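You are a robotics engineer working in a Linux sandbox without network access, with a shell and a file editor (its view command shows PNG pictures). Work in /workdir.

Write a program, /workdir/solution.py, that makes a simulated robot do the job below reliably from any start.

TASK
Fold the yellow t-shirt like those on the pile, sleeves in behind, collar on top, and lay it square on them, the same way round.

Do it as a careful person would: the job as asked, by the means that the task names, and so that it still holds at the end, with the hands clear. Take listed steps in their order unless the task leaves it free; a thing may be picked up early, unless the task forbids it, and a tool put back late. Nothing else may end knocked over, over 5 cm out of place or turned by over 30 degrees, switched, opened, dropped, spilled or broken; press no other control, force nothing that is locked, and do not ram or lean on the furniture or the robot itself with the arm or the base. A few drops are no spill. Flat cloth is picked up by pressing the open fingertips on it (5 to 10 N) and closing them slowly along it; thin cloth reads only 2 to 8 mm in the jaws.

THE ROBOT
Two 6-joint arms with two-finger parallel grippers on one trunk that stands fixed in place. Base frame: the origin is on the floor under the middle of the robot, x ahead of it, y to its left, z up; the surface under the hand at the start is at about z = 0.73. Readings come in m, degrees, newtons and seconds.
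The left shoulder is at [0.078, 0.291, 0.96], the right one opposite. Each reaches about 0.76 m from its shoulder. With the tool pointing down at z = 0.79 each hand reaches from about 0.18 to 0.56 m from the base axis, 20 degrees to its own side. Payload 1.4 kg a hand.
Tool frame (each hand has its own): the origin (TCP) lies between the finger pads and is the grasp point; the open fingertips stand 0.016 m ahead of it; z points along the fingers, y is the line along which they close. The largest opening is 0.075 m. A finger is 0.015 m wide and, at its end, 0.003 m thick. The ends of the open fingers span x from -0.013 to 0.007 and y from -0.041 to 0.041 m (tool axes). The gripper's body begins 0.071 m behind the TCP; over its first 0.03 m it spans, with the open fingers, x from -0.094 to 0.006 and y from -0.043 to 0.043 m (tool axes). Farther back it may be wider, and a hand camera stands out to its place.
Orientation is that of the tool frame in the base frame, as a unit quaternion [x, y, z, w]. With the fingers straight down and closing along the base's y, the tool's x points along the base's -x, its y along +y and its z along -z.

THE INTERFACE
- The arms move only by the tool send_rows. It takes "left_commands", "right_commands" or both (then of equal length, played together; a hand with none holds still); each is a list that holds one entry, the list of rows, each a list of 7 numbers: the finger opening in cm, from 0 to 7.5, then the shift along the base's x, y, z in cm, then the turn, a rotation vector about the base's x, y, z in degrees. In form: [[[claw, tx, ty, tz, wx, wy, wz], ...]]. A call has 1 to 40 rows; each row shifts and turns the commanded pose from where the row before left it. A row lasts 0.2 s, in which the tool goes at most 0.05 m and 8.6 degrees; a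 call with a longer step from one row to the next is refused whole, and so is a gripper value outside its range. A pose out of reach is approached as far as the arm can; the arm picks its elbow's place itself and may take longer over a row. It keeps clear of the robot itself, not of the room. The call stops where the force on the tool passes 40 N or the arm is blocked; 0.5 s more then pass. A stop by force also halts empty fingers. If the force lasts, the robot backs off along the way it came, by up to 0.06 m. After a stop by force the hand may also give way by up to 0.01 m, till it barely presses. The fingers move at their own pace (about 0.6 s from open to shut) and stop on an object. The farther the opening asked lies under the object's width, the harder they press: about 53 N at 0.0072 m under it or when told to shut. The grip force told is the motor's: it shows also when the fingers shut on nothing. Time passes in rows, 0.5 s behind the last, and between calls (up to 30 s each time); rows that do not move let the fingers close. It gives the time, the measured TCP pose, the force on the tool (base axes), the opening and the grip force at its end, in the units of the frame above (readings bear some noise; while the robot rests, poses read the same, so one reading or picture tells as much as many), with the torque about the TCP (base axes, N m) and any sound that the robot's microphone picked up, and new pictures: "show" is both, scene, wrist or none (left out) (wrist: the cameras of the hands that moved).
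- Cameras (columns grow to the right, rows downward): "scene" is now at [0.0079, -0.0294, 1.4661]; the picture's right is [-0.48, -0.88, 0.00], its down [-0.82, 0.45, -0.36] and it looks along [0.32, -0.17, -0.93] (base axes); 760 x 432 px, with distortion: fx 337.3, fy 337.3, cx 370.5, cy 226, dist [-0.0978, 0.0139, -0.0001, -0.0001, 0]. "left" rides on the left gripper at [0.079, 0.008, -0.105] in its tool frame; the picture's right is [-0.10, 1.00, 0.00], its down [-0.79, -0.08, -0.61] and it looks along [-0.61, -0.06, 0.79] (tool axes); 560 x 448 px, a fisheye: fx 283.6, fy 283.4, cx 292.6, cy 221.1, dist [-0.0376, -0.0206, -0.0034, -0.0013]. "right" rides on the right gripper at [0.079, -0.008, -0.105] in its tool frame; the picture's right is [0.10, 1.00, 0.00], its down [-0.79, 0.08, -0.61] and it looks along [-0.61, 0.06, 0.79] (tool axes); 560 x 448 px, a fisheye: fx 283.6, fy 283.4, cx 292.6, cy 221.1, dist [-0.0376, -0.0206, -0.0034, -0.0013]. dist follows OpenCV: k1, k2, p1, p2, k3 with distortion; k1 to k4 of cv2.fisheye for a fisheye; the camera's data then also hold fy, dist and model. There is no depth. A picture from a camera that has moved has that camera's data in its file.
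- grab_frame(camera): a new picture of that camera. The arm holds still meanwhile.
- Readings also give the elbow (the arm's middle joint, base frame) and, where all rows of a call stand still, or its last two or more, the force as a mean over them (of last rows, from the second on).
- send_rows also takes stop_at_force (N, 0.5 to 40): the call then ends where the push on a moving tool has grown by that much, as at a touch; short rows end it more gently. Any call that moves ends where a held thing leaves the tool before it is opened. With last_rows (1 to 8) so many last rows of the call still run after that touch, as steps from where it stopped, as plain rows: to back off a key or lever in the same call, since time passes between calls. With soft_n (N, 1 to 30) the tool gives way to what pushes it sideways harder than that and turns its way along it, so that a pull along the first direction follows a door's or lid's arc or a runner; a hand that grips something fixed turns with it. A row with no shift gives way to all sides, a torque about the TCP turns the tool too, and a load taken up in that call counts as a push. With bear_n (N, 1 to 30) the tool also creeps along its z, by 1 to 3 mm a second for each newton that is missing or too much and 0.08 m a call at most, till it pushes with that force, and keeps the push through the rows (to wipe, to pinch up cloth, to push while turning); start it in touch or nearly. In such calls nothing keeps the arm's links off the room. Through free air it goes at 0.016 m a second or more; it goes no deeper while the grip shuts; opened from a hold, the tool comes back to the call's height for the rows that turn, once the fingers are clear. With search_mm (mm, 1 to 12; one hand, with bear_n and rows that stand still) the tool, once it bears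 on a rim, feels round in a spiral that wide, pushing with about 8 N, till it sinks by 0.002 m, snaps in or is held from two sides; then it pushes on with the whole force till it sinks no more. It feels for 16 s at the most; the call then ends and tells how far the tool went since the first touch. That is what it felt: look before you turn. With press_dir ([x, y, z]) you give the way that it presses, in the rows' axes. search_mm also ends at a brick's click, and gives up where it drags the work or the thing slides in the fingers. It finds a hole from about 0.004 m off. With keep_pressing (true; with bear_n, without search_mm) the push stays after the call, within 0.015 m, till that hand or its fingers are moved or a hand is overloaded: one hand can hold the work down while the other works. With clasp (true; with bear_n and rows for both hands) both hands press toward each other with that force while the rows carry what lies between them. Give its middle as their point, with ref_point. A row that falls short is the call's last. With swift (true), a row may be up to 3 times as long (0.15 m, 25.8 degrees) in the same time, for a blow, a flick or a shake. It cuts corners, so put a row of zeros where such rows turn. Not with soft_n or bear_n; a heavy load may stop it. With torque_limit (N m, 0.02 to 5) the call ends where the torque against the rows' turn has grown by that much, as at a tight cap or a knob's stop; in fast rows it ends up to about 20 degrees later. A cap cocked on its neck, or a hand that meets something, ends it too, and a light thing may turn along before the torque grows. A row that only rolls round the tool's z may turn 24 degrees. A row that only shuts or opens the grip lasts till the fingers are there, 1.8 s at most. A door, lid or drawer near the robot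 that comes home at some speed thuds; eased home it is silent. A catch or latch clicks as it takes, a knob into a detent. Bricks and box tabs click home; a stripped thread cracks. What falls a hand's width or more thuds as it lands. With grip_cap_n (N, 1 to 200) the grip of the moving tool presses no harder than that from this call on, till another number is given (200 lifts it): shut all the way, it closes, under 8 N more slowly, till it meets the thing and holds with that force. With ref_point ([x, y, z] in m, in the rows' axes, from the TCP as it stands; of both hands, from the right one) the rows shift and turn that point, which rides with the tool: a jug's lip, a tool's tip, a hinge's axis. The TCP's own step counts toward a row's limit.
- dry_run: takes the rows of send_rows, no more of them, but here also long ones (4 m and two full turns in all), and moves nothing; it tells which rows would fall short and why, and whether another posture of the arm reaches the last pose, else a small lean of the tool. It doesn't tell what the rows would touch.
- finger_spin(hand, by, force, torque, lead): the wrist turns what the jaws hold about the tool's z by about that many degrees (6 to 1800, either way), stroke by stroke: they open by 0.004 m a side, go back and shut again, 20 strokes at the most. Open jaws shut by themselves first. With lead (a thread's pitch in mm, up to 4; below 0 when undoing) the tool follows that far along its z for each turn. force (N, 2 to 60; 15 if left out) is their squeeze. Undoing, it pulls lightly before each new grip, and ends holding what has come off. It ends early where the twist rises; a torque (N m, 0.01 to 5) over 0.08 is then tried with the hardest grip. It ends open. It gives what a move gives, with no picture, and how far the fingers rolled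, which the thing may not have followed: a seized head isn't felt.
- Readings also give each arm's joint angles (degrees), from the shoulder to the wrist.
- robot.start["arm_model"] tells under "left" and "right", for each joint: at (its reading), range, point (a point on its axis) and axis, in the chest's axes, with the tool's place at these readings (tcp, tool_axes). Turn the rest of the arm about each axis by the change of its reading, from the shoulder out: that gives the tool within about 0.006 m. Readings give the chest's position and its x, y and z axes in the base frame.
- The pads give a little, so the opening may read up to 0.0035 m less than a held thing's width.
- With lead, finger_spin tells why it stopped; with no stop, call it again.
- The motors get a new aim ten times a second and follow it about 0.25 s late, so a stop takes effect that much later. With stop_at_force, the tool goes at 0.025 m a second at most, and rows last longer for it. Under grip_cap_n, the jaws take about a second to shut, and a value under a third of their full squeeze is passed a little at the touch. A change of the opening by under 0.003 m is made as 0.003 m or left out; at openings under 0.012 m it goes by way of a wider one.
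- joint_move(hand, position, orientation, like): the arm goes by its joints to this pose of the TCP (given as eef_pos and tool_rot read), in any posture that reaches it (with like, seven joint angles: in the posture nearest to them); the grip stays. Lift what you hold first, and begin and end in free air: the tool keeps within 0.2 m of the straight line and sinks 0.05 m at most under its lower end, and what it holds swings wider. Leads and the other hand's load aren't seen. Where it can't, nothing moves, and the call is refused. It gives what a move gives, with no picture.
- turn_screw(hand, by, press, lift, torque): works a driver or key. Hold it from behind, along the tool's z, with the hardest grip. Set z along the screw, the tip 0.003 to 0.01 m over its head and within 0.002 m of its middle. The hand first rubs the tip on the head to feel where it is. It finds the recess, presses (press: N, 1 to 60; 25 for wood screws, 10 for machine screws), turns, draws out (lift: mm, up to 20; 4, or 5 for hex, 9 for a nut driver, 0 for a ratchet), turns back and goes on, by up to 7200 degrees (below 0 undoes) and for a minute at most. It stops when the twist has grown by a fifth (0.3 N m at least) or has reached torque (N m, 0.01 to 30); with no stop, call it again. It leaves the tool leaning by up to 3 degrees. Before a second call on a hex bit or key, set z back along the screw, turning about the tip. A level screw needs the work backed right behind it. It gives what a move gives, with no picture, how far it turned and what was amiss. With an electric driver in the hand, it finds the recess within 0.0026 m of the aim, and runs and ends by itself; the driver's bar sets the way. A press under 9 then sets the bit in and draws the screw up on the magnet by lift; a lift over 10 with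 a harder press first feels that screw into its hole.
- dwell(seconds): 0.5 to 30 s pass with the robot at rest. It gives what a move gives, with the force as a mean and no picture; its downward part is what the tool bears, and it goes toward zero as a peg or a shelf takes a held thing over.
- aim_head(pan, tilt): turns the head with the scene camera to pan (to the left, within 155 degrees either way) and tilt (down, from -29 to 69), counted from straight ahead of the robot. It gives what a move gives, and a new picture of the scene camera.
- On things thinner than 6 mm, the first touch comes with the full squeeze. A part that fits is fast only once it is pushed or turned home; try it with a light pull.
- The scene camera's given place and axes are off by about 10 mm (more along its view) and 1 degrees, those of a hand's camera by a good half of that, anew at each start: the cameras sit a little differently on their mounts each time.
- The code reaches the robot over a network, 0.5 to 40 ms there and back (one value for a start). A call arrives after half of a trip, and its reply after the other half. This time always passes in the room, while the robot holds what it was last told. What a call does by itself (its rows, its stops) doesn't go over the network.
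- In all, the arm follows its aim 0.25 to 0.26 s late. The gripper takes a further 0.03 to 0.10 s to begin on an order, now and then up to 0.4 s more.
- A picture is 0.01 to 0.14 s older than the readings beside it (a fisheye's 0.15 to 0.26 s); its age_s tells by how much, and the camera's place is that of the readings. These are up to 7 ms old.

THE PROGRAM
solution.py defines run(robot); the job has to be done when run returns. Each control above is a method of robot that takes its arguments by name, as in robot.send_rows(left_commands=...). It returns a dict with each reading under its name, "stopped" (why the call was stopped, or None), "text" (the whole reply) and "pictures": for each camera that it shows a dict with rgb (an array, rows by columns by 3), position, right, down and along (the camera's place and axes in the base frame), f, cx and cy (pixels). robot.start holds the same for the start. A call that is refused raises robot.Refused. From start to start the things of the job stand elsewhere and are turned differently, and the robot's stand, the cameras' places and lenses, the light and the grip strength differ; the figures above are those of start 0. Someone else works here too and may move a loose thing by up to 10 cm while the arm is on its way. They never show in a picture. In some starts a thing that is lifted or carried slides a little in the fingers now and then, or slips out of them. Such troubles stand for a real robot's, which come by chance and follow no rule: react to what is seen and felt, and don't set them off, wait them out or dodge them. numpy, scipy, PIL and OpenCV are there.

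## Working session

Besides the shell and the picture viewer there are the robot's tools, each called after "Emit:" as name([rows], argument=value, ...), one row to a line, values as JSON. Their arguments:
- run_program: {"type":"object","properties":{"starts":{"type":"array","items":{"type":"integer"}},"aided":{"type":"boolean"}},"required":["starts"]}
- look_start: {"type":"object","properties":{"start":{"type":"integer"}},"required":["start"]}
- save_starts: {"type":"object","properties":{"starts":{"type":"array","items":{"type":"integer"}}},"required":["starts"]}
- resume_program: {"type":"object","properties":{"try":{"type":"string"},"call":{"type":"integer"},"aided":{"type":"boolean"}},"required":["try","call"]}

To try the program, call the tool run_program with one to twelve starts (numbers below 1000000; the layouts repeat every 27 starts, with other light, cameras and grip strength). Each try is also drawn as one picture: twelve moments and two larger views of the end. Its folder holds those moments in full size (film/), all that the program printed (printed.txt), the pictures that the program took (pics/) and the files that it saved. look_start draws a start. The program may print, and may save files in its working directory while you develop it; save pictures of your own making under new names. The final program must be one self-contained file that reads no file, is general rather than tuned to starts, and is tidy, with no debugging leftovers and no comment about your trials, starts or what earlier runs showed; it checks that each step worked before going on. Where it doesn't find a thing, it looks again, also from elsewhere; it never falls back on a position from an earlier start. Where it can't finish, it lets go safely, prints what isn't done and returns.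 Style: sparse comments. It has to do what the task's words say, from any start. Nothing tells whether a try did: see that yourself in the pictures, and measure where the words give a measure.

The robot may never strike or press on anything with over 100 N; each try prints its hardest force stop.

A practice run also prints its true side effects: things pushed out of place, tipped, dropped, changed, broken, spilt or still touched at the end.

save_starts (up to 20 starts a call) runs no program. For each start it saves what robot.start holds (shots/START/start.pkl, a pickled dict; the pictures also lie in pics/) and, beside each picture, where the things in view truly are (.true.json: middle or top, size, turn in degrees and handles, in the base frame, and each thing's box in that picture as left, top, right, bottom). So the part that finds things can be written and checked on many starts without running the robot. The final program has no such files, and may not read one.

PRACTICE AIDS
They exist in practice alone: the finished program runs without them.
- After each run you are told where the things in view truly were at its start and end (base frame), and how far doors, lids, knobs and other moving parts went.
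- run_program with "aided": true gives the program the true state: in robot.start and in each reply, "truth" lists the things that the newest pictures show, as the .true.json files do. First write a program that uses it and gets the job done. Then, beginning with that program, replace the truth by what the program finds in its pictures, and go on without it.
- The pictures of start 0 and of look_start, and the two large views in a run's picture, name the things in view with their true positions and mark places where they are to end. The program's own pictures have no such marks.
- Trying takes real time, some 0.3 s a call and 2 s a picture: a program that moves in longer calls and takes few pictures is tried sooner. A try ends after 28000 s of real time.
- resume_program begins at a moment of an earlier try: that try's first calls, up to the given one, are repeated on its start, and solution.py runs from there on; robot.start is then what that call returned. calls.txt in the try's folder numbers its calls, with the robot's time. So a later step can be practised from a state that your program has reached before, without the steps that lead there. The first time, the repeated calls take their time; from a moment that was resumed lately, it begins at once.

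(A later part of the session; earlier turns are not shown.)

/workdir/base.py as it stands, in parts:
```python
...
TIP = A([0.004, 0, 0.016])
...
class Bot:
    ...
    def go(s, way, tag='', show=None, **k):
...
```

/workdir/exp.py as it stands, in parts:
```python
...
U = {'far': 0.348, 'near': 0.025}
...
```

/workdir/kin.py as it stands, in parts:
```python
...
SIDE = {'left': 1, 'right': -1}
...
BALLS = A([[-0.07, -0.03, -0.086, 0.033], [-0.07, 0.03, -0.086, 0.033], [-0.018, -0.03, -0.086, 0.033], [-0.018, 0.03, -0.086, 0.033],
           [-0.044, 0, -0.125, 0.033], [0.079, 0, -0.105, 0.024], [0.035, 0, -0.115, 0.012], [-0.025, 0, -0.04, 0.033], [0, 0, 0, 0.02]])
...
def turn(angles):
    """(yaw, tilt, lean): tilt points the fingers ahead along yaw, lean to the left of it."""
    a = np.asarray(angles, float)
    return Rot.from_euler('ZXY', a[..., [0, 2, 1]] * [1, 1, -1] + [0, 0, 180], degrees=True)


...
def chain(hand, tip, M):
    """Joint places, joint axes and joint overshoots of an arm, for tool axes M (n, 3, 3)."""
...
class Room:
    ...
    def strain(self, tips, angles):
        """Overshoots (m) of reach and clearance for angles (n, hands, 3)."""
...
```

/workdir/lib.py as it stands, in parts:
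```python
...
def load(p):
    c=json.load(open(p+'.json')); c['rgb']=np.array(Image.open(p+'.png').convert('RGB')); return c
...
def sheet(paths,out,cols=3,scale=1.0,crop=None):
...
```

View /workdir/v/op1_park.png

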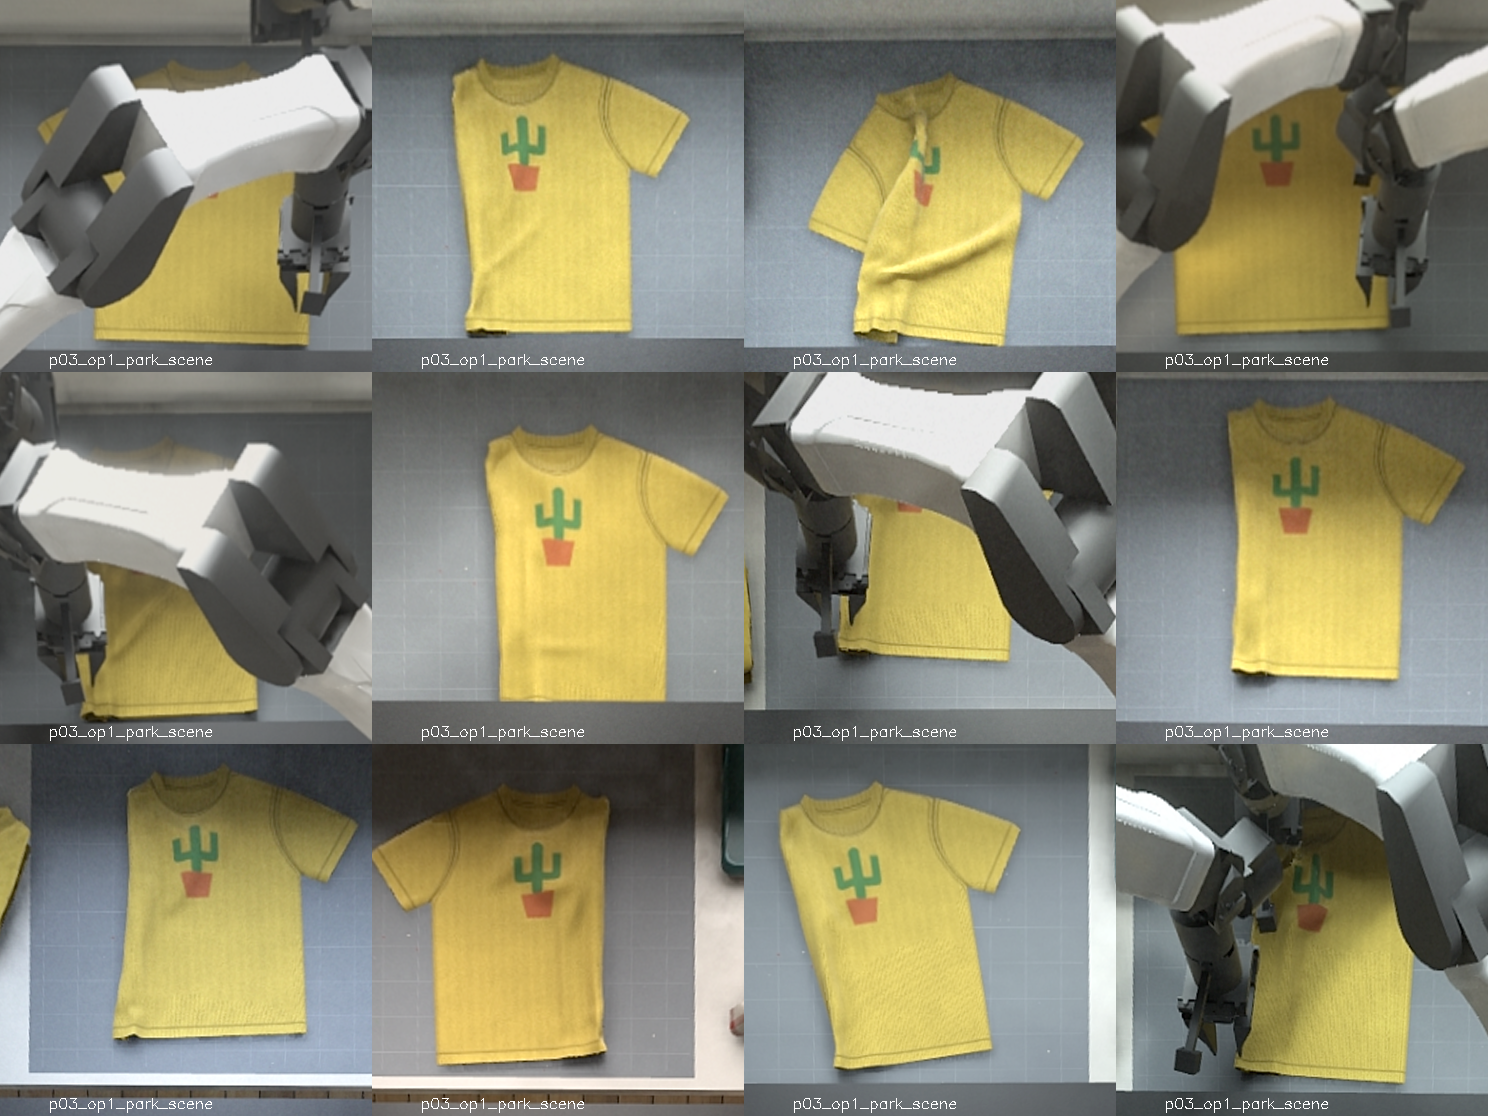

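View /workdir/v/op2_park.png

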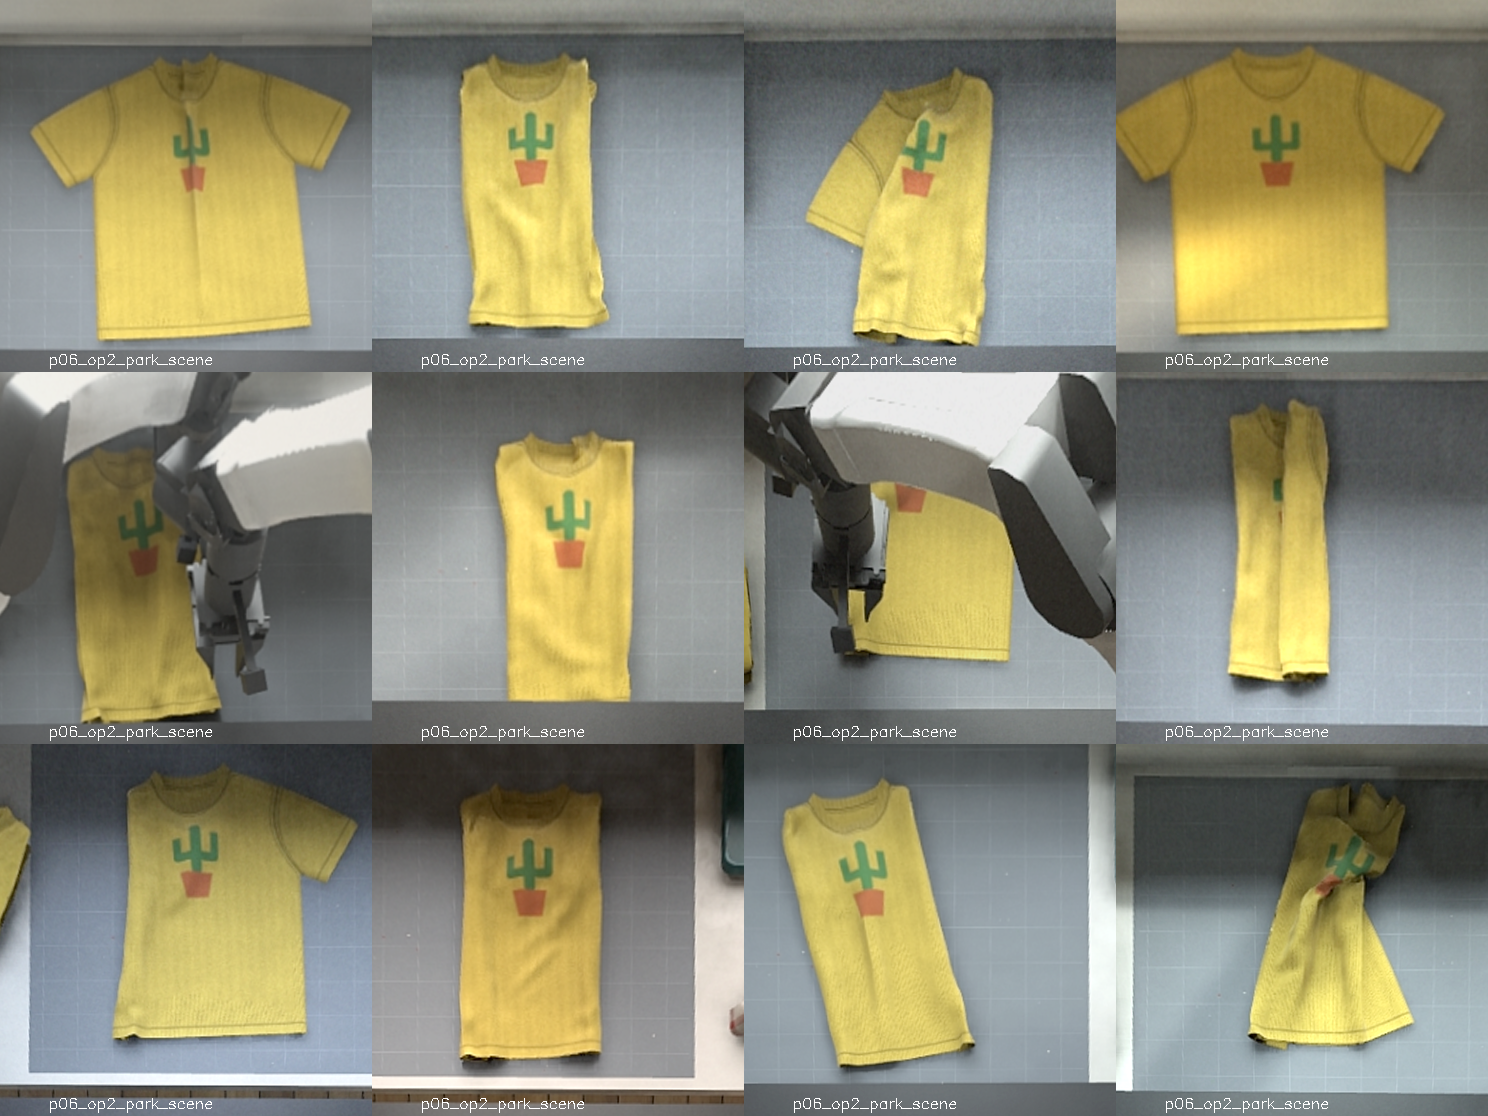

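View /workdir/v/op3_park.png

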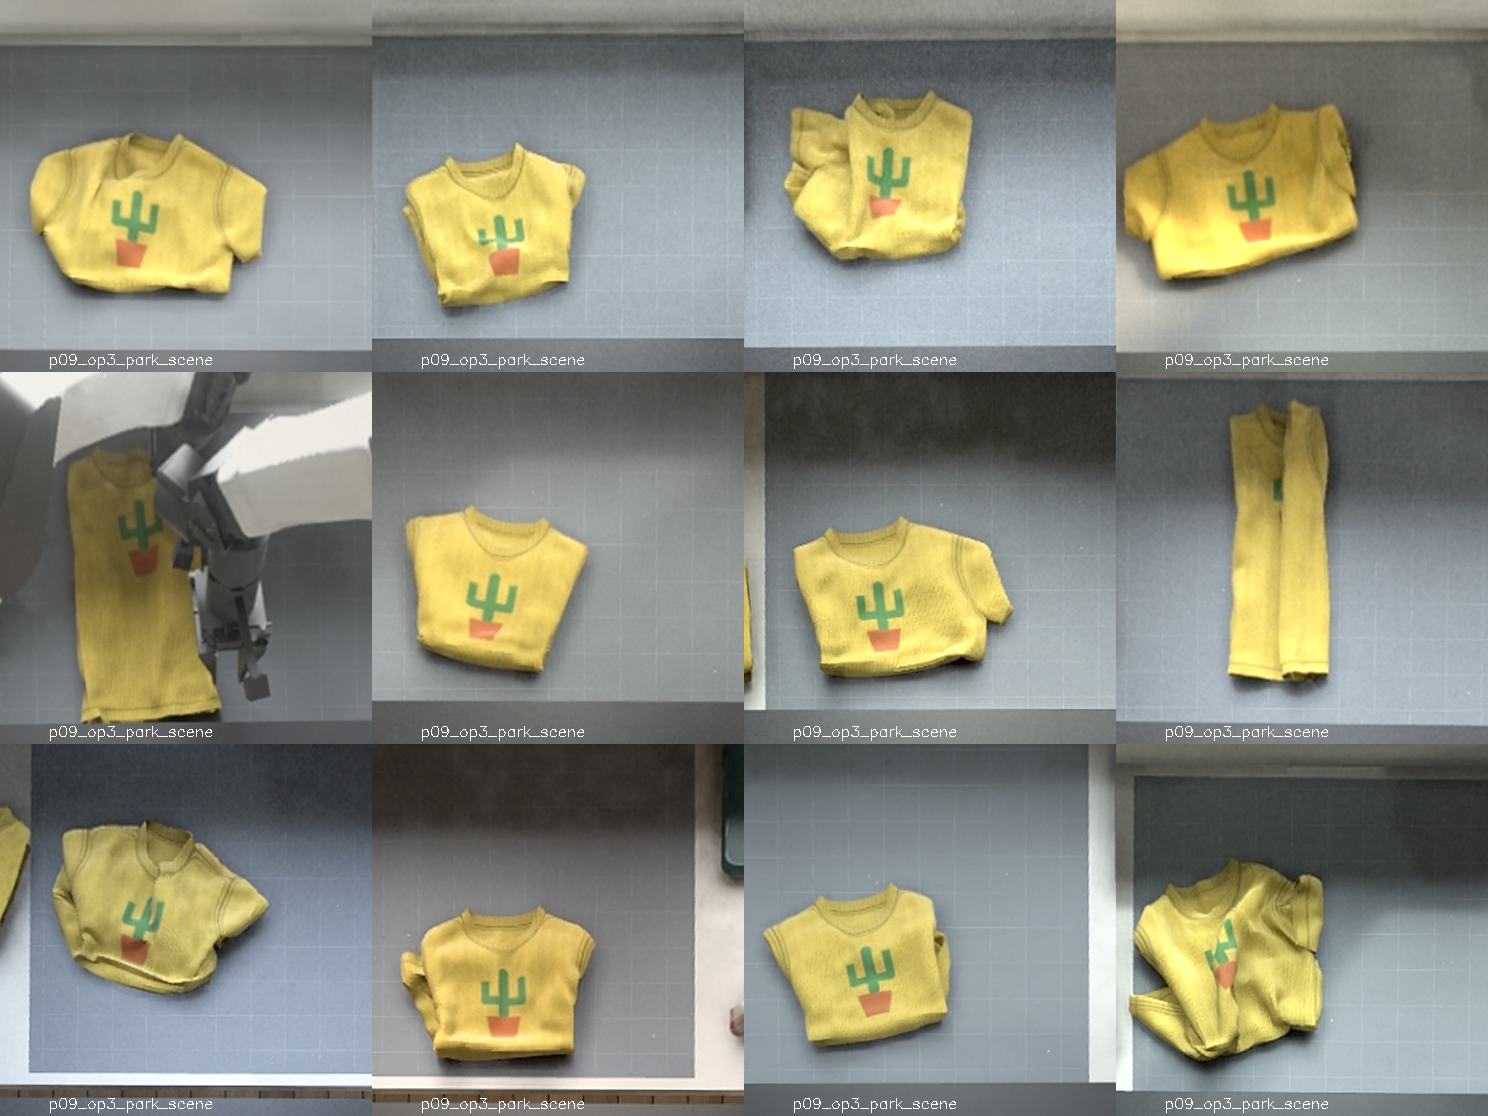

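View /workdir/v/away.png

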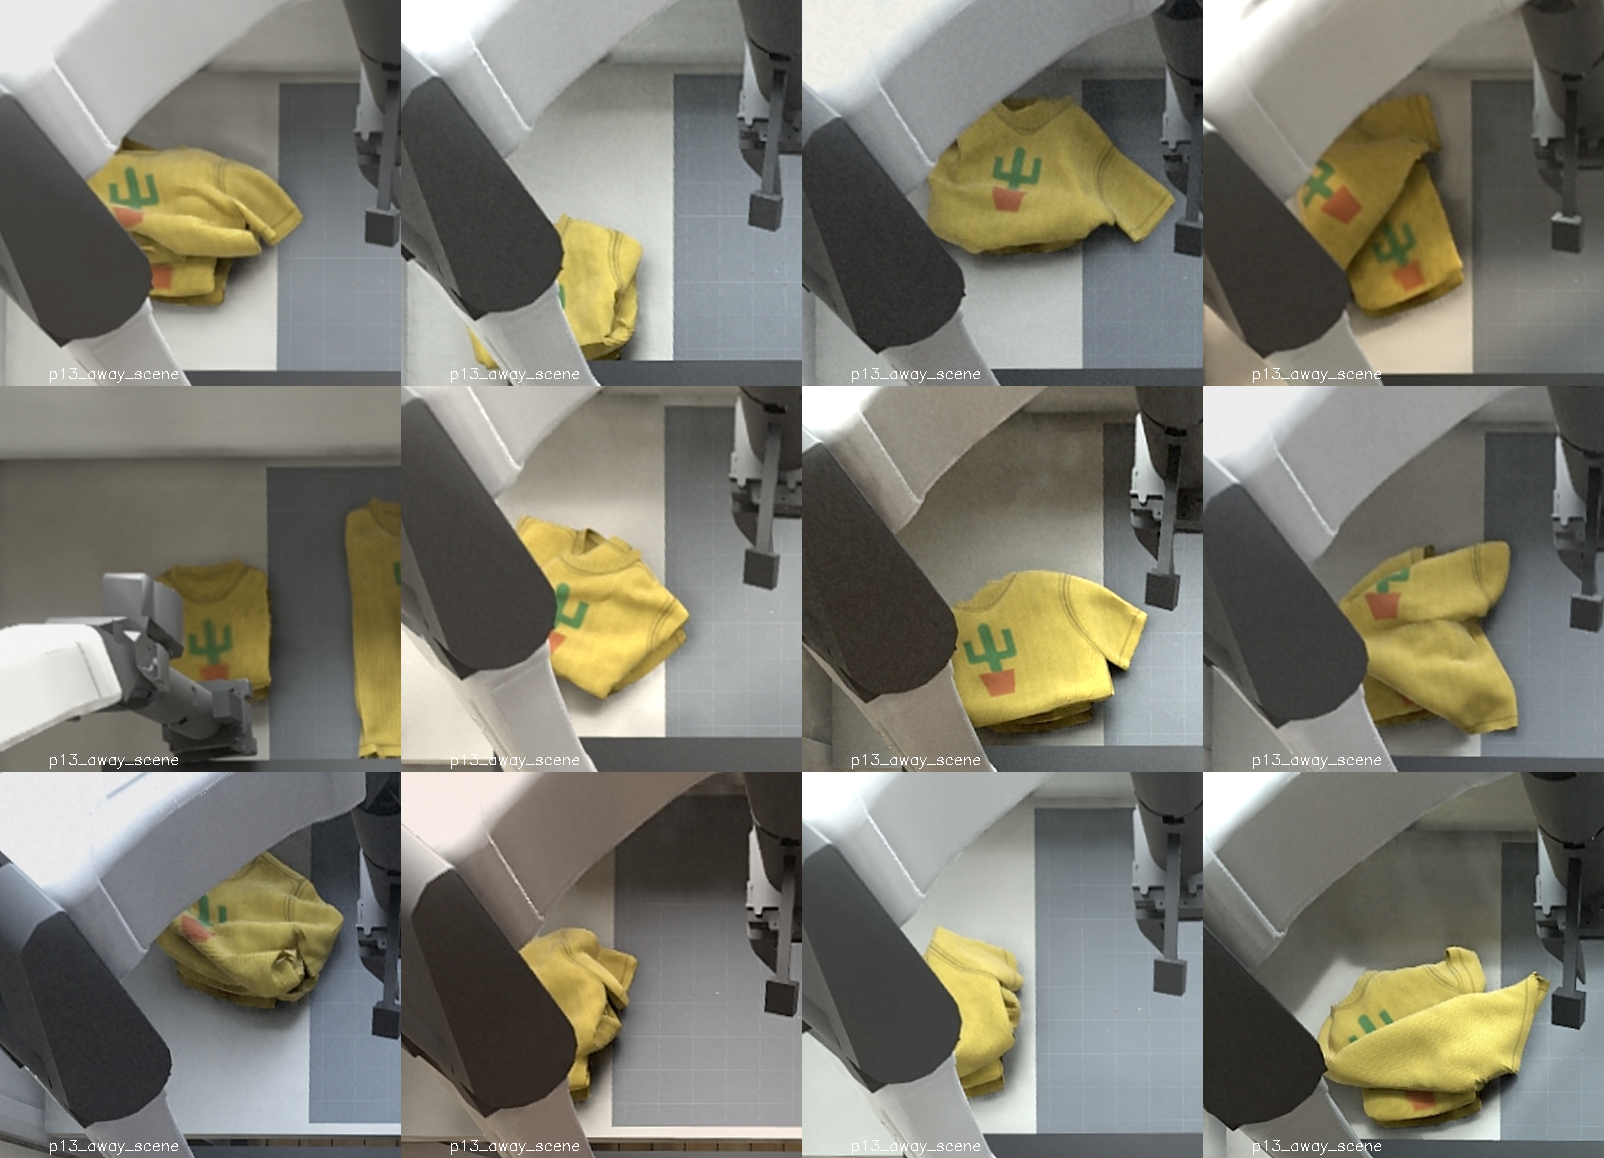

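```bash
cd /workdir; cat > reach.py <<'E'
import json,glob,pickle,numpy as np
A=np.array
def unit(a): return A([np.cos(np.radians(a)),np.sin(np.radians(a))])
def layout(n):
    T=[t for f in glob.glob(f'/workdir/shots/{n}/pics/*.true.json') for t in json.load(open(f))['things']]
    t=max((t for t in T if t['name'].startswith('folded')),key=lambda t:t['centre'][2])
    tw=[t for t in T if t['name']=='checked towel'][0]['centre']; s=[t for t in T if t['name']=='yellow t-shirt'][0]
    o=A(s['own_corners'])[:,:2]; H=(o[0]+o[1])/2; d=A(s['neck'])[:2]-H
    return dict(C=A(t['centre'][:2]),ap=t['yaw']+90,wall=0.64+tw[0]-0.256,left=tw[1]+1.14,H=H,a=np.degrees(np.arctan2(d[1],d[0])))
if __name__=='__main__':
    S=A([0.06,-0.3]); rows=[]
    for n in range(27):
        L=layout(n); C,ap=L['C'],L['ap']; f=lambda u,v: np.linalg.norm(C+unit(ap)*u+unit(ap+90)*v-S)
        rows.append((f(0.075,-0.075),n,C,ap,L['wall'],f(0,-0.075),f(-0.08,-0.075),L['H'],L['a']))
    for r in sorted(rows,key=lambda r:r[0]): print('%2d C %.2f %.2f ap %3d wall %.2f | FR %.3f MR %.3f NR %.3f | H %.2f %.2f a %d'%(r[1],*r[2],r[3],r[4],r[0],r[5],r[6],*r[7],r[8]))
    st=pickle.load(open('shots/0/start.pkl','rb')); print(st['arm_model']['right'])
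E
python3 reach.py; grep -h 'shut' runs/010_start{26,14,15,2}/log.txt | cut -c1-170
```

```text
 5 C 0.36 0.28 ap -13 wall 0.69 | FR 0.607 MR 0.582 NR 0.566 | H 0.18 -0.13 a 2
 4 C 0.35 0.29 ap   8 wall 0.64 | FR 0.647 MR 0.597 NR 0.551 | H 0.20 -0.08 a -2
16 C 0.32 0.32 ap   8 wall 0.69 | FR 0.656 MR 0.610 NR 0.569 | H 0.26 -0.02 a -3
20 C 0.32 0.34 ap  11 wall 0.64 | FR 0.671 MR 0.623 NR 0.579 | H 0.20 -0.03 a -4
21 C 0.38 0.27 ap  27 wall 0.64 | FR 0.676 MR 0.609 NR 0.539 | H 0.20 -0.08 a -11
14 C 0.38 0.39 ap -25 wall 0.69 | FR 0.691 MR 0.687 NR 0.692 | H 0.18 -0.06 a 1
23 C 0.40 0.34 ap  -2 wall 0.64 | FR 0.691 MR 0.652 NR 0.617 | H 0.22 -0.08 a 4
 3 C 0.38 0.35 ap   5 wall 0.64 | FR 0.702 MR 0.657 NR 0.615 | H 0.20 -0.07 a 1
11 C 0.42 0.31 ap  15 wall 0.69 | FR 0.721 MR 0.662 NR 0.602 | H 0.18 -0.06 a 2
13 C 0.39 0.43 ap -31 wall 0.69 | FR 0.726 MR 0.732 NR 0.746 | H 0.18 -0.04 a 0
26 C 0.27 0.43 ap   7 wall 0.64 | FR 0.727 MR 0.691 NR 0.660 | H 0.20 -0.01 a 0
 7 C 0.51 0.32 ap -14 wall 0.74 | FR 0.730 MR 0.696 NR 0.667 | H 0.29 -0.10 a 6
18 C 0.35 0.38 ap  16 wall 0.69 | FR 0.734 MR 0.681 NR 0.629 | H 0.26 -0.01 a 1
 1 C 0.50 0.36 ap -27 wall 0.74 | FR 0.735 MR 0.722 NR 0.716 | H 0.27 -0.05 a -10
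10 C 0.39 0.41 ap  -6 wall 0.64 | FR 0.742 MR 0.712 NR 0.687 | H 0.21 -0.02 a -1
25 C 0.33 0.46 ap -12 wall 0.64 | FR 0.751 MR 0.736 NR 0.729 | H 0.19 -0.00 a 9
 9 C 0.53 0.25 ap  16 wall 0.69 | FR 0.751 MR 0.684 NR 0.615 | H 0.25 -0.13 a 8
19 C 0.47 0.35 ap   6 wall 0.64 | FR 0.764 MR 0.712 NR 0.662 | H 0.20 0.00 a 2
 8 C 0.39 0.38 ap  23 wall 0.64 | FR 0.772 MR 0.710 NR 0.648 | H 0.22 0.02 a 1
 2 C 0.35 0.45 ap   7 wall 0.69 | FR 0.777 MR 0.736 NR 0.699 | H 0.23 -0.02 a 11
22 C 0.51 0.27 ap  32 wall 0.74 | FR 0.781 MR 0.708 NR 0.631 | H 0.29 -0.11 a -4
 0 C 0.48 0.36 ap  16 wall 0.64 | FR 0.796 MR 0.735 NR 0.673 | H 0.21 -0.02 a -2
15 C 0.36 0.47 ap   2 wall 0.74 | FR 0.800 MR 0.764 NR 0.733 | H 0.26 0.09 a 0
 6 C 0.41 0.45 ap   6 wall 0.64 | FR 0.808 MR 0.763 NR 0.722 | H 0.18 0.03 a -1
12 C 0.41 0.51 ap -20 wall 0.64 | FR 0.817 MR 0.808 NR 0.807 | H 0.20 0.04 a 2
17 C 0.49 0.47 ap -10 wall 0.74 | FR 0.843 MR 0.813 NR 0.788 | H 0.27 0.06 a 3
24 C 0.55 0.47 ap   2 wall 0.69 | FR 0.899 MR 0.852 NR 0.806 | H 0.22 0.09 a -8
{'at': [20.43, 19.71, 0.0, 89.71, 70.2, 89.48, 20.3], 'range': [[-148.0, 173.0], [-88.0, 118.0], [0.0, 0.0], [2.0, 175.0], [-88.0, 88.0], [2.0, 178.0], [-118.0, 118.0]], 'point': [[0.06, -0.3, -0.0409], [0.0787, -0.293, 0.0], [0.0787, -0.293, 0.0], [0.1622, -0.2619, 0.2485], [0.3974, -0.1743, 0.2237], [0.4349, -0.1603, 0.1499], [0.398, -0.1737, 0.1144]], 'axis': [[0.0, 0.0, 1.0], [-0.3491, 0.9371, 0.0], [0.0, 0.0, 0.0], [-0.3491, 0.9371, 0.0], [-0.3491, 0.9371, 0.0], [-0.9371, -0.3491, -0.0066], [0.0031, 0.0108, -0.9999]], 'slides': [False, False, False, False, False, False, False], 'tcp': [0.3544, -0.1724, -0.0168], 'tool_axes': [[-1.0, -0.0023, -0.0031], [-0.0024, 0.9999, 0.0108], [0.0031, 0.0108, -0.9999]]}
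op1 shut   r61 t10.4 | l 0.555 0.076 0.733 (-4 39 -1) e[ 33 -16  41] Fz 7 g 40.0/0 | r 0.238 0.082 0.740 (-12 -18 1) e[ 6 13 29] Fz 10 g 40.0/0
op2 shut   r457 t30.9 | l 0.556 -0.045 0.733 (0 41 -3) e[ 26 -22  49] Fz 8 g 3.2/20 | r 0.231 -0.054 0.736 (0 -17 0) e[-6 -7 17] Fz 15 g 2.5/10
op3 shut   r593 t50.3 | l 0.383 0.101 0.735 (-88 32 2) e[ 13 -13  22] Fz 10 g 4.3/52 | r 0.398 -0.018 0.735 (91 38 -7) e[25 16 27] Fz 16 g 1.8/52
carry shut r721 t71.0 | l 0.323 0.161 0.736 (6 5 -3) e[  9 -14  14] Fz 10 g 7.2/27
op1 shut   r165 t13.5 | l 0.529 0.037 0.738 (1 32 -3) e[ 30 -16  42] Fz 11 g 4.3/11 | r 0.235 0.033 0.734 (0 -16 1) e[ 2  7 20] Fz 8 g 4.0/18
op2 shut   r491 t31.6 | l 0.235 -0.099 0.736 (1 -17 -2) e[ 1 -8 28] Fz 8 g 4.3/15 | r 0.532 -0.099 0.734 (0 31 1) e[28  9 36] Fz 12 g 3.6/12
op3 shut   r630 t51.1 | l 0.352 0.044 0.738 (-89 34 2) e[ 16 -18  26] Fz 13 g 4.0/14 | r 0.354 -0.080 0.736 (90 33 -2) e[17 16 22] Fz 13 g 4.7/54
carry shut r763 t71.5 | l 0.309 0.172 0.737 (33 5 -5) e[ 18 -17  14] Fz 11 g 2.2/9
op1 shut   r139 t14.5 | l 0.277 0.003 0.733 (0 -4 -1) e[ 5 -7 18] Fz 9 g 4.5/13 | r 0.609 -0.004 0.729 (0 43 2) e[32 14 48] Fz 8 g 3.1/15
op2 shut   r444 t33.0 | l 0.600 0.130 0.736 (1 39 -1) e[36 -6 46] Fz 9 g 3.8/12 | r 0.271 0.118 0.734 (0 -4 2) e[ 5  9 28] Fz 9 g 3.6/18
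op3 shut   r584 t53.1 | l 0.432 0.106 0.735 (-88 33 3) e[ 19 -11  26] Fz 10 g 6.1/25 | r 0.433 -0.021 0.733 (91 33 -2) e[18 17 29] Fz 8 g 5.2/50
carry shut r716 t73.6 | l 0.286 0.169 0.736 (50 4 -4) e[ 21 -13  12] Fz 10 g 4.0/48
op1 shut   r104 t11.3 | l 0.551 0.140 0.734 (11 38 -2) e[31 -6 38] Fz 11 g 3.6/13 | r 0.235 0.075 0.735 (10 -17 2) e[ 2  8 24] Fz 9 g 4.0/10
op2 shut   r432 t29.5 | l 0.578 0.018 0.735 (9 37 -3) e[ 29 -12  48] Fz 9 g 3.7/12 | r 0.254 -0.036 0.732 (9 -6 1) e[ 5 10 14] Fz 9 g 4.0/10
op3 shut   r606 t49.0 | l 0.392 0.134 0.735 (-80 33 2) e[ 18 -10  22] Fz 10 g 4.0/51 | r 0.416 0.014 0.739 (99 34 -4) e[21 20 35] Fz 13 g 4.1/51
carry shut r744 t69.7 | l 0.280 0.081 0.734 (-82 5 1) e[ 7 -6 14] Fz 9 g 4.2/51
```

```bash
cd /workdir; cp exp.py exp_010.py; cat > dry.py <<'E'

import pickle
def run(robot):
    b = Bot(robot); rng = np.random.default_rng(int(robot.start['pictures']['scene']['f'] * 100))
    room = Room(2, 2, (A([3, 3, 0.73]), 0)); out = []; t0 = time.time()
    b.go([{h: (A([0.3, 0.3 * SIDE[h], 0.9]), turn((0, 0, 0))) for h in SIDE}])
    def row(c0, c1):
        p0, p1 = (p - R.apply(TIP) for p, R in (c0, c1))
        return [7.5, *map(float, (p1 - p0) * 100), *map(float, (c1[1] * c0[1].inv()).as_rotvec(degrees=True))]
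    while len(out) < 500 and time.time() - t0 < 400:
        kind = rng.choice(3, p=[0.5, 0.3, 0.2]); U = rng.uniform
        if kind == 0:
            far = rng.choice(list(SIDE)); near = 'left' if far == 'right' else 'right'
            p = A([U(0.22, 0.32), U(-0.2, 0.2), 0.735 + max(0, U(-0.08, 0.16))]); a = U(-15, 40) * SIDE[far]
            tips = {near: p, far: p + unit(a) * U(0.24, 0.33)}
            ang = {near: A([a + U(-60, 60), U(-25, 25), U(-25, 25)]), far: A([a + U(-50, 50), U(10, 55), U(-25, 25)])}
        elif kind == 1:
            p = A([U(0.28, 0.62), U(-0.1, 0.45), 0.735 + max(0, U(-0.15, 0.45))]); a = U(-30, 30); w = U(0.055, 0.09)
            tips = {h: p + unit(a + 90) * w * SIDE[h] for h in SIDE}
            ang = {h: A([np.degrees(np.arctan2(tips[h][1] - 0.3 * SIDE[h], tips[h][0] - 0.06)) + U(-45, 45), U(10, 90), U(-30, 30)]) for h in SIDE}
        else:
            near = rng.choice(list(SIDE)); far = 'left' if near == 'right' else 'right'
            tips = {near: A([U(0.18, 0.28), U(-0.2, 0.2), 0.735 + max(0, U(-0.1, 0.2))]), far: A([0.3, 0.4 * SIDE[far], 0.9])}
            ang = {near: A([U(-110, 110), U(-25, 35), U(-25, 25)]), far: A([0, 0, 0.0])}
        tips = {h: tips[h] for h in SIDE}
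        s = room.strain(tips, A([[ang[h] for h in SIDE]]))[0]
        if s[[0, 1, 2, 3, 10, 11, 12, 13, 4, 14]].max() > 0.002: continue
        if kind < 2 and (not -0.06 < s[-1] < 0.03 or s[[8, 18]].max() > -0.01): continue
        if kind == 2 and not -0.03 < s[[8, 18]].max() < 0.03: continue
        first = rng.choice(list(SIDE)) if kind < 2 else far; rows = {}
        for h in SIDE:
            R = turn(ang[h]); pre = (tips[h] + A([0.06 * (kind == 2 and h == near), 0.12 * SIDE[h] * (kind < 2), 0.0]), R); end = (tips[h], R)
            rows[h + '_commands'] = [[row(b.cmd[h], pre), row(pre, end if h == first else pre), row(end if h == first else pre, end)]]
        try: r = robot.dry_run(**rows); text = r['text']
        except robot.Refused as e: text = 'refused ' + str(e)
        out.append((int(kind), str(first), tips, ang, text))
    pickle.dump(out, open('dry.pkl', 'wb'))
E
cat base.py kin.py dry.py > solution.py
```

```text
(no output)
```

Emit:
run_program(starts=[1,2,3,4])

```text
start 1: the program ran to its end; ended at 13 s after 501 calls; force stops 0; side effects: none; picture: runs/011_start1/film.png
truly, at the start (base frame, m): yellow t-shirt middle [0.476, -0.083, 0.732], its own corners (two of the hem, then the upper outer ends) [[0.302, 0.103, 0.732], [0.247, -0.194, 0.732], [0.533, -0.328, 0.733], [0.617, 0.125, 0.733]], the middle of its top edge [0.653, -0.116, 0.732], 100% lying open; checked towel middle [0.357, -0.491, 0.752], its own corners [[0.325, -0.385, 0.731], [0.284, -0.454, 0.731], [0.421, -0.608, 0.731], [0.436, -0.435, 0.737]], 22% lying open; folded yellow t-shirt middle [0.499, 0.364, 0.76], turned -117.0 degrees; folded yellow t-shirt middle [0.49, 0.371, 0.74], turned -119.0 degrees
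truly, at the end (base frame, m): yellow t-shirt middle [0.476, -0.083, 0.732], its own corners (two of the hem, then the upper outer ends) [[0.302, 0.103, 0.732], [0.247, -0.194, 0.732], [0.533, -0.328, 0.733], [0.617, 0.125, 0.733]], the middle of its top edge [0.653, -0.116, 0.732], 100% lying open; folded yellow t-shirt middle [0.499, 0.364, 0.76], turned -117.0 degrees; checked towel middle [0.357, -0.491, 0.752], its own corners [[0.325, -0.385, 0.731], [0.284, -0.454, 0.731], [0.421, -0.608, 0.731], [0.436, -0.435, 0.737]], 22% lying open; folded yellow t-shirt middle [0.49, 0.371, 0.74], turned -119.0 degrees; teal tray middle [0.622, -0.51, 0.742], turned -90.0 degrees

start 2: the program ran to its end; ended at 14 s after 501 calls; force stops 0; side effects: none; picture: runs/011_start2/film.png
truly, at the start (base frame, m): yellow t-shirt middle [0.426, 0.018, 0.732], its own corners (two of the hem, then the upper outer ends) [[0.195, 0.125, 0.732], [0.255, -0.17, 0.732], [0.57, -0.188, 0.733], [0.479, 0.263, 0.733]], the middle of its top edge [0.602, 0.053, 0.732], 100% lying open; checked towel middle [0.306, -0.391, 0.752], its own corners [[0.275, -0.285, 0.731], [0.234, -0.354, 0.731], [0.371, -0.509, 0.731], [0.386, -0.335, 0.737]], 22% lying open; folded yellow t-shirt middle [0.348, 0.448, 0.76], turned -83.0 degrees; folded yellow t-shirt middle [0.342, 0.455, 0.74], turned -86.0 degrees
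truly, at the end (base frame, m): yellow t-shirt middle [0.426, 0.018, 0.732], its own corners (two of the hem, then the upper outer ends) [[0.195, 0.125, 0.732], [0.255, -0.17, 0.732], [0.57, -0.188, 0.733], [0.479, 0.263, 0.733]], the middle of its top edge [0.602, 0.053, 0.732], 100% lying open; checked towel middle [0.306, -0.391, 0.752], its own corners [[0.275, -0.285, 0.731], [0.234, -0.354, 0.731], [0.371, -0.509, 0.731], [0.386, -0.335, 0.737]], 22% lying open; folded yellow t-shirt middle [0.348, 0.448, 0.76], turned -83.0 degrees; folded yellow t-shirt middle [0.342, 0.455, 0.74], turned -86.0 degrees; teal tray middle [0.572, -0.41, 0.742], turned -90.0 degrees; four-pot paint set middle [0.332, -0.65, 0.75], turned -90.0 degrees

start 3: the program ran to its end; ended at 14 s after 501 calls; force stops 0; side effects: none; picture: runs/011_start3/film.png
truly, at the start (base frame, m): yellow t-shirt middle [0.403, -0.061, 0.732], its own corners (two of the hem, then the upper outer ends) [[0.194, 0.084, 0.732], [0.202, -0.217, 0.732], [0.51, -0.288, 0.733], [0.497, 0.172, 0.733]], the middle of its top edge [0.583, -0.056, 0.732], 100% lying open; folded yellow t-shirt middle [0.376, 0.347, 0.76], turned -85.0 degrees; checked towel middle [0.256, -0.441, 0.752], its own corners [[0.225, -0.335, 0.731], [0.184, -0.404, 0.731], [0.321, -0.559, 0.731], [0.336, -0.385, 0.737]], 22% lying open; folded yellow t-shirt middle [0.37, 0.352, 0.74], turned -88.0 degrees; teal tray middle [0.522, -0.46, 0.742], turned -90.0 degrees
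truly, at the end (base frame, m): yellow t-shirt middle [0.403, -0.061, 0.732], its own corners (two of the hem, then the upper outer ends) [[0.194, 0.084, 0.732], [0.202, -0.217, 0.732], [0.51, -0.288, 0.733], [0.497, 0.172, 0.733]], the middle of its top edge [0.583, -0.056, 0.732], 100% lying open; folded yellow t-shirt middle [0.376, 0.347, 0.76], turned -85.0 degrees; folded yellow t-shirt middle [0.37, 0.352, 0.74], turned -88.0 degrees; checked towel middle [0.256, -0.441, 0.752], its own corners [[0.225, -0.335, 0.731], [0.184, -0.404, 0.731], [0.321, -0.559, 0.731], [0.336, -0.385, 0.737]], 22% lying open; teal tray middle [0.522, -0.46, 0.742], turned -90.0 degrees; four-pot paint set middle [0.282, -0.7, 0.75], turned -90.0 degrees

start 4: the program ran to its end; ended at 14 s after 501 calls; force stops 0; side effects: none; picture: runs/011_start4/film.png
truly, at the start (base frame, m): yellow t-shirt middle [0.401, -0.084, 0.732], its own corners (two of the hem, then the upper outer ends) [[0.202, 0.074, 0.732], [0.19, -0.227, 0.732], [0.493, -0.318, 0.733], [0.51, 0.142, 0.733]], the middle of its top edge [0.581, -0.091, 0.732], 100% lying open; folded yellow t-shirt middle [0.351, 0.29, 0.76], turned -82.0 degrees; folded yellow t-shirt middle [0.344, 0.297, 0.74], turned -85.0 degrees; checked towel middle [0.256, -0.541, 0.752], its own corners [[0.225, -0.435, 0.731], [0.184, -0.504, 0.731], [0.321, -0.659, 0.731], [0.336, -0.485, 0.737]], 22% lying open; teal tray middle [0.522, -0.56, 0.742], turned -90.0 degrees
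truly, at the end (base frame, m): yellow t-shirt middle [0.401, -0.084, 0.732], its own corners (two of the hem, then the upper outer ends) [[0.202, 0.074, 0.732], [0.19, -0.227, 0.732], [0.493, -0.318, 0.733], [0.51, 0.142, 0.733]], the middle of its top edge [0.581, -0.091, 0.732], 100% lying open; folded yellow t-shirt middle [0.351, 0.29, 0.76], turned -82.0 degrees; folded yellow t-shirt middle [0.344, 0.297, 0.74], turned -85.0 degrees; checked towel middle [0.256, -0.541, 0.752], its own corners [[0.225, -0.435, 0.731], [0.184, -0.504, 0.731], [0.321, -0.659, 0.731], [0.336, -0.485, 0.737]], 22% lying open; teal tray middle [0.522, -0.56, 0.742], turned -90.0 degrees
```

```bash
cd /workdir; python3 -c "
import pickle,glob,re,collections
D=[d for f in glob.glob('runs/011_*/dry.pkl') for d in pickle.load(open(f,'rb'))]
print(len(D)); c=collections.Counter(re.sub(r'[-\d.]+','N',d[4])[:330] for d in D)
for k,v in c.most_common(12): print(v,repr(k))
print([d[4] for d in D if 'other arm' in d[4]][0])
"
```

```text
2000
1673 'every row is in reach'
83 'left hand would fall short: row N (row N: the arm would meet the other arm; short by N m and N degrees; another posture of the arm reaches the last pose)'
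71 'right hand would fall short: row N (row N: the arm would meet the other arm; short by N m and N degrees; another posture of the arm reaches the last pose)'
55 "left hand would fall short: row N (row N: the arm would meet the robot's body; short by N m and N degrees; no clear posture reaches the last pose from here; it does with the tool turned by [N, N, N] degrees about the base axes)"
48 "right hand would fall short: row N (row N: the arm would meet the robot's body; short by N m and N degrees; no clear posture reaches the last pose from here; it does with the tool turned by [N, N, N] degrees about the base axes)"
25 "right hand would fall short: row N (row N: the arm would meet the robot's body; short by N m and N degrees; no clear posture reaches the last pose from here)"
22 "left hand would fall short: row N (row N: the arm would meet the robot's body; short by N m and N degrees; no clear posture reaches the last pose from here)"
6 'left hand would fall short: row N, N (row N: joint N at its end (N is at the shoulder); short by N m and N degrees; another posture of the arm reaches the last pose)'
3 'right hand would fall short: row N, N (row N: joint N at its end (N is at the shoulder); short by N m and N degrees; another posture of the arm reaches the last pose)'
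3 "left hand would fall short: row N, N, N (row N: the arm would meet the robot's body; short by N m and N degrees; another posture of the arm reaches the last pose)"
2 "left hand would fall short: row N, N (row N: the arm would meet the robot's body; short by N m and N degrees; another posture of the arm reaches the last pose)"
1 "right hand would fall short: row N, N, N (row N: the arm would meet the robot's body; short by N m and N degrees; another posture of the arm reaches the last pose)"
right hand would fall short: row 3 (row 3: the arm would meet the other arm; short by 0.012 m and 0.0 degrees; another posture of the arm reaches the last pose)
```

```bash
cd /workdir; cat > fitcol.py <<'E'
import pickle,glob,re,numpy as np
exec(open('base.py').read()); exec(open('kin.py').read())
from scipy.optimize import least_squares
D=[d for f in glob.glob('runs/011_*/dry.pkl') for d in pickle.load(open(f,'rb'))]
def frames(hand,tip,ang):
    M=turn(ang).as_matrix(); pl,ax,_=chain(hand,tip,M); return tip,M,pl,ax
def gather(S): return {h:frames(h,A([s[0][h] for s in S]),A([s[1][h] for s in S])) for h in SIDE}
free=[(d[2],d[3]) for d in D if d[0]<2 and d[4].startswith('every')]
edge=[]
for k,first,tips,ang,t in D:
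    m=re.match(r'(\w+) hand would fall short: row 3 \(row 3: the arm would meet the other arm; short by ([\d.]+) m and ([\d.]+)',t)
    if m and k<2 and float(m[3])<1 and '\n' not in t: edge.append(({**tips,m[1]:tips[m[1]]+[0,SIDE[m[1]]*float(m[2]),0]},ang,k,float(m[2])))
print(len(free),len(edge),sum(e[2] for e in edge))
F,E=gather(free),gather(edge)
def balls(f,p):
    tip,M,pl,ax=f; el,fo,wr=pl[:,2],pl[:,3],pl[:,4]; d=(fo-el)/0.2521; n=np.cross(d,ax[:,2])
    B=BALLS[:,:3].copy(); arm=[wr,wr+p[0]*ax[:,4],fo]+[fo-d*s+n*(p[1]+p[2]*s/0.25) for s in (0.04,0.08,0.12,0.16,0.2)]+[el]
    R=np.r_[[p[3]]*4,p[4],p[5],p[6],p[7],0.02,p[8],p[9],p[10],p[11]+(p[12]-p[11])*np.linspace(0,1,5),p[13]]
    return np.hstack([tip[:,None]+(B-TIP)@M.transpose(0,2,1),np.stack(arm,1)]),R
def gap(G,p,arg=False):
    (a,R),(b,_)=balls(G['left'],p),balls(G['right'],p); g=np.linalg.norm(a[:,:,None]-b[:,None],axis=3)-R[:,None]-R
    g=g.reshape(len(g),-1)
    return (g.min(1),[tuple(sorted(divmod(int(i),len(R)))) for i in g.argmin(1)]) if arg else g.min(1)
p0=A([0.06,0,0,0.033,0.033,0.024,0.012,0.033,0.038,0.04,0.04,0.036,0.036,0.04])
def res(p): return np.r_[np.minimum(gap(F,p),0)*1.5,gap(E,p)-0.002,(p-p0)*0.1]
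print('before',np.percentile(gap(E,p0),[0,10,50,90,100]).round(3))
p=least_squares(res,p0,loss='soft_l1',f_scale=0.005).x; print(p.round(3))
g,ar=gap(E,p,True); print('edge',np.percentile(g,[0,10,50,90,97,100]).round(3),'free',np.percentile(gap(F,p),[0,1,5,10]).round(3))
import collections; print(collections.Counter(ar).most_common(12))
# body
free=[(d[2],d[3]) for d in D if d[0]==2 and d[4].startswith('every')]; hit=[(d[2],d[3],d[4]) for d in D if d[0]==2 and 'body' in d[4]]
room=Room(2,2,(A([3,3,0.73]),0))
sf=A([room.strain(t,A([[a[h] for h in SIDE]]))[0][[8,18]].max() for t,a in free]); sh=A([room.strain(t,A([[a[h] for h in SIDE]]))[0][[8,18]].max() for t,a,_ in hit])
print('body free',np.percentile(sf,[50,90,100]).round(3),'hit',np.percentile(sh,[0,3,10,50]).round(3))
for i in np.argsort(sh)[:8]:
    t,a,x=hit[i]; h=x.split()[0]; print(h,t[h].round(3),a[h].round(),sh[i].round(3),re.search(r'short by.*?degrees',x)[0])
E
python3 fitcol.py
```

```text
1279 156 9
before [-0.013 -0.001  0.009  0.017  0.025]
[ 0.067 -0.026  0.137  0.028  0.031  0.023  0.011  0.033  0.039  0.038
  0.046  0.031  0.072  0.058]
edge [-0.01  -0.004  0.003  0.011  0.017  0.02 ] free [-0.013 -0.002  0.003  0.009]
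[((10, 11), 56), ((9, 10), 32), ((5, 10), 16), ((11, 15), 9), ((10, 12), 8), ((10, 17), 8), ((1, 9), 5), ((11, 11), 5), ((6, 10), 4), ((11, 13), 3), ((10, 10), 2), ((0, 10), 1)]
body free [-0.006  0.019  0.029] hit [-0.029 -0.027 -0.016  0.017]
left [ 0.183 -0.156  0.821] [ 31. -24.  -7.] -0.029 short by 0.005 m and 0.0 degrees
right [ 0.225 -0.116  0.813] [108.   3.  -3.] -0.028 short by 0.005 m and 0.0 degrees
right [0.186 0.174 0.849] [ 42.  24. -18.] -0.027 short by 0.022 m and 0.0 degrees
left [0.183 0.192 0.826] [47. -1.  1.] -0.027 short by 0.017 m and 0.0 degrees
right [ 0.19  -0.18   0.846] [94.  7. 14.] -0.027 short by 0.014 m and 0.0 degrees
left [ 0.19  -0.045  0.836] [-41.  10.  17.] -0.027 short by 0.018 m and 0.0 degrees
right [ 0.195 -0.128  0.832] [99. 27.  4.] -0.023 short by 0.013 m and 0.0 degrees
right [0.181 0.15  0.825] [-38.  -2.  13.] -0.023 short by 0.021 m and 0.0 degrees
```

```bash
cd /workdir; ls runs/010_start14/film; python3 -c "
from lib import *
sheet([f'runs/010_start{s}/p08_op3_up_{c}.png' for c in ('left','right') for s in (14,15,2)],'v/a.png',3,0.9)"
```

```text
00_0s.png
01_10s.png
02_16s.png
03_25s.png
04_35s.png
05_40s.png
06_51s.png
07_55s.png
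08_65s.png
09_76s.png
10_79s.png
11_85s.png
```

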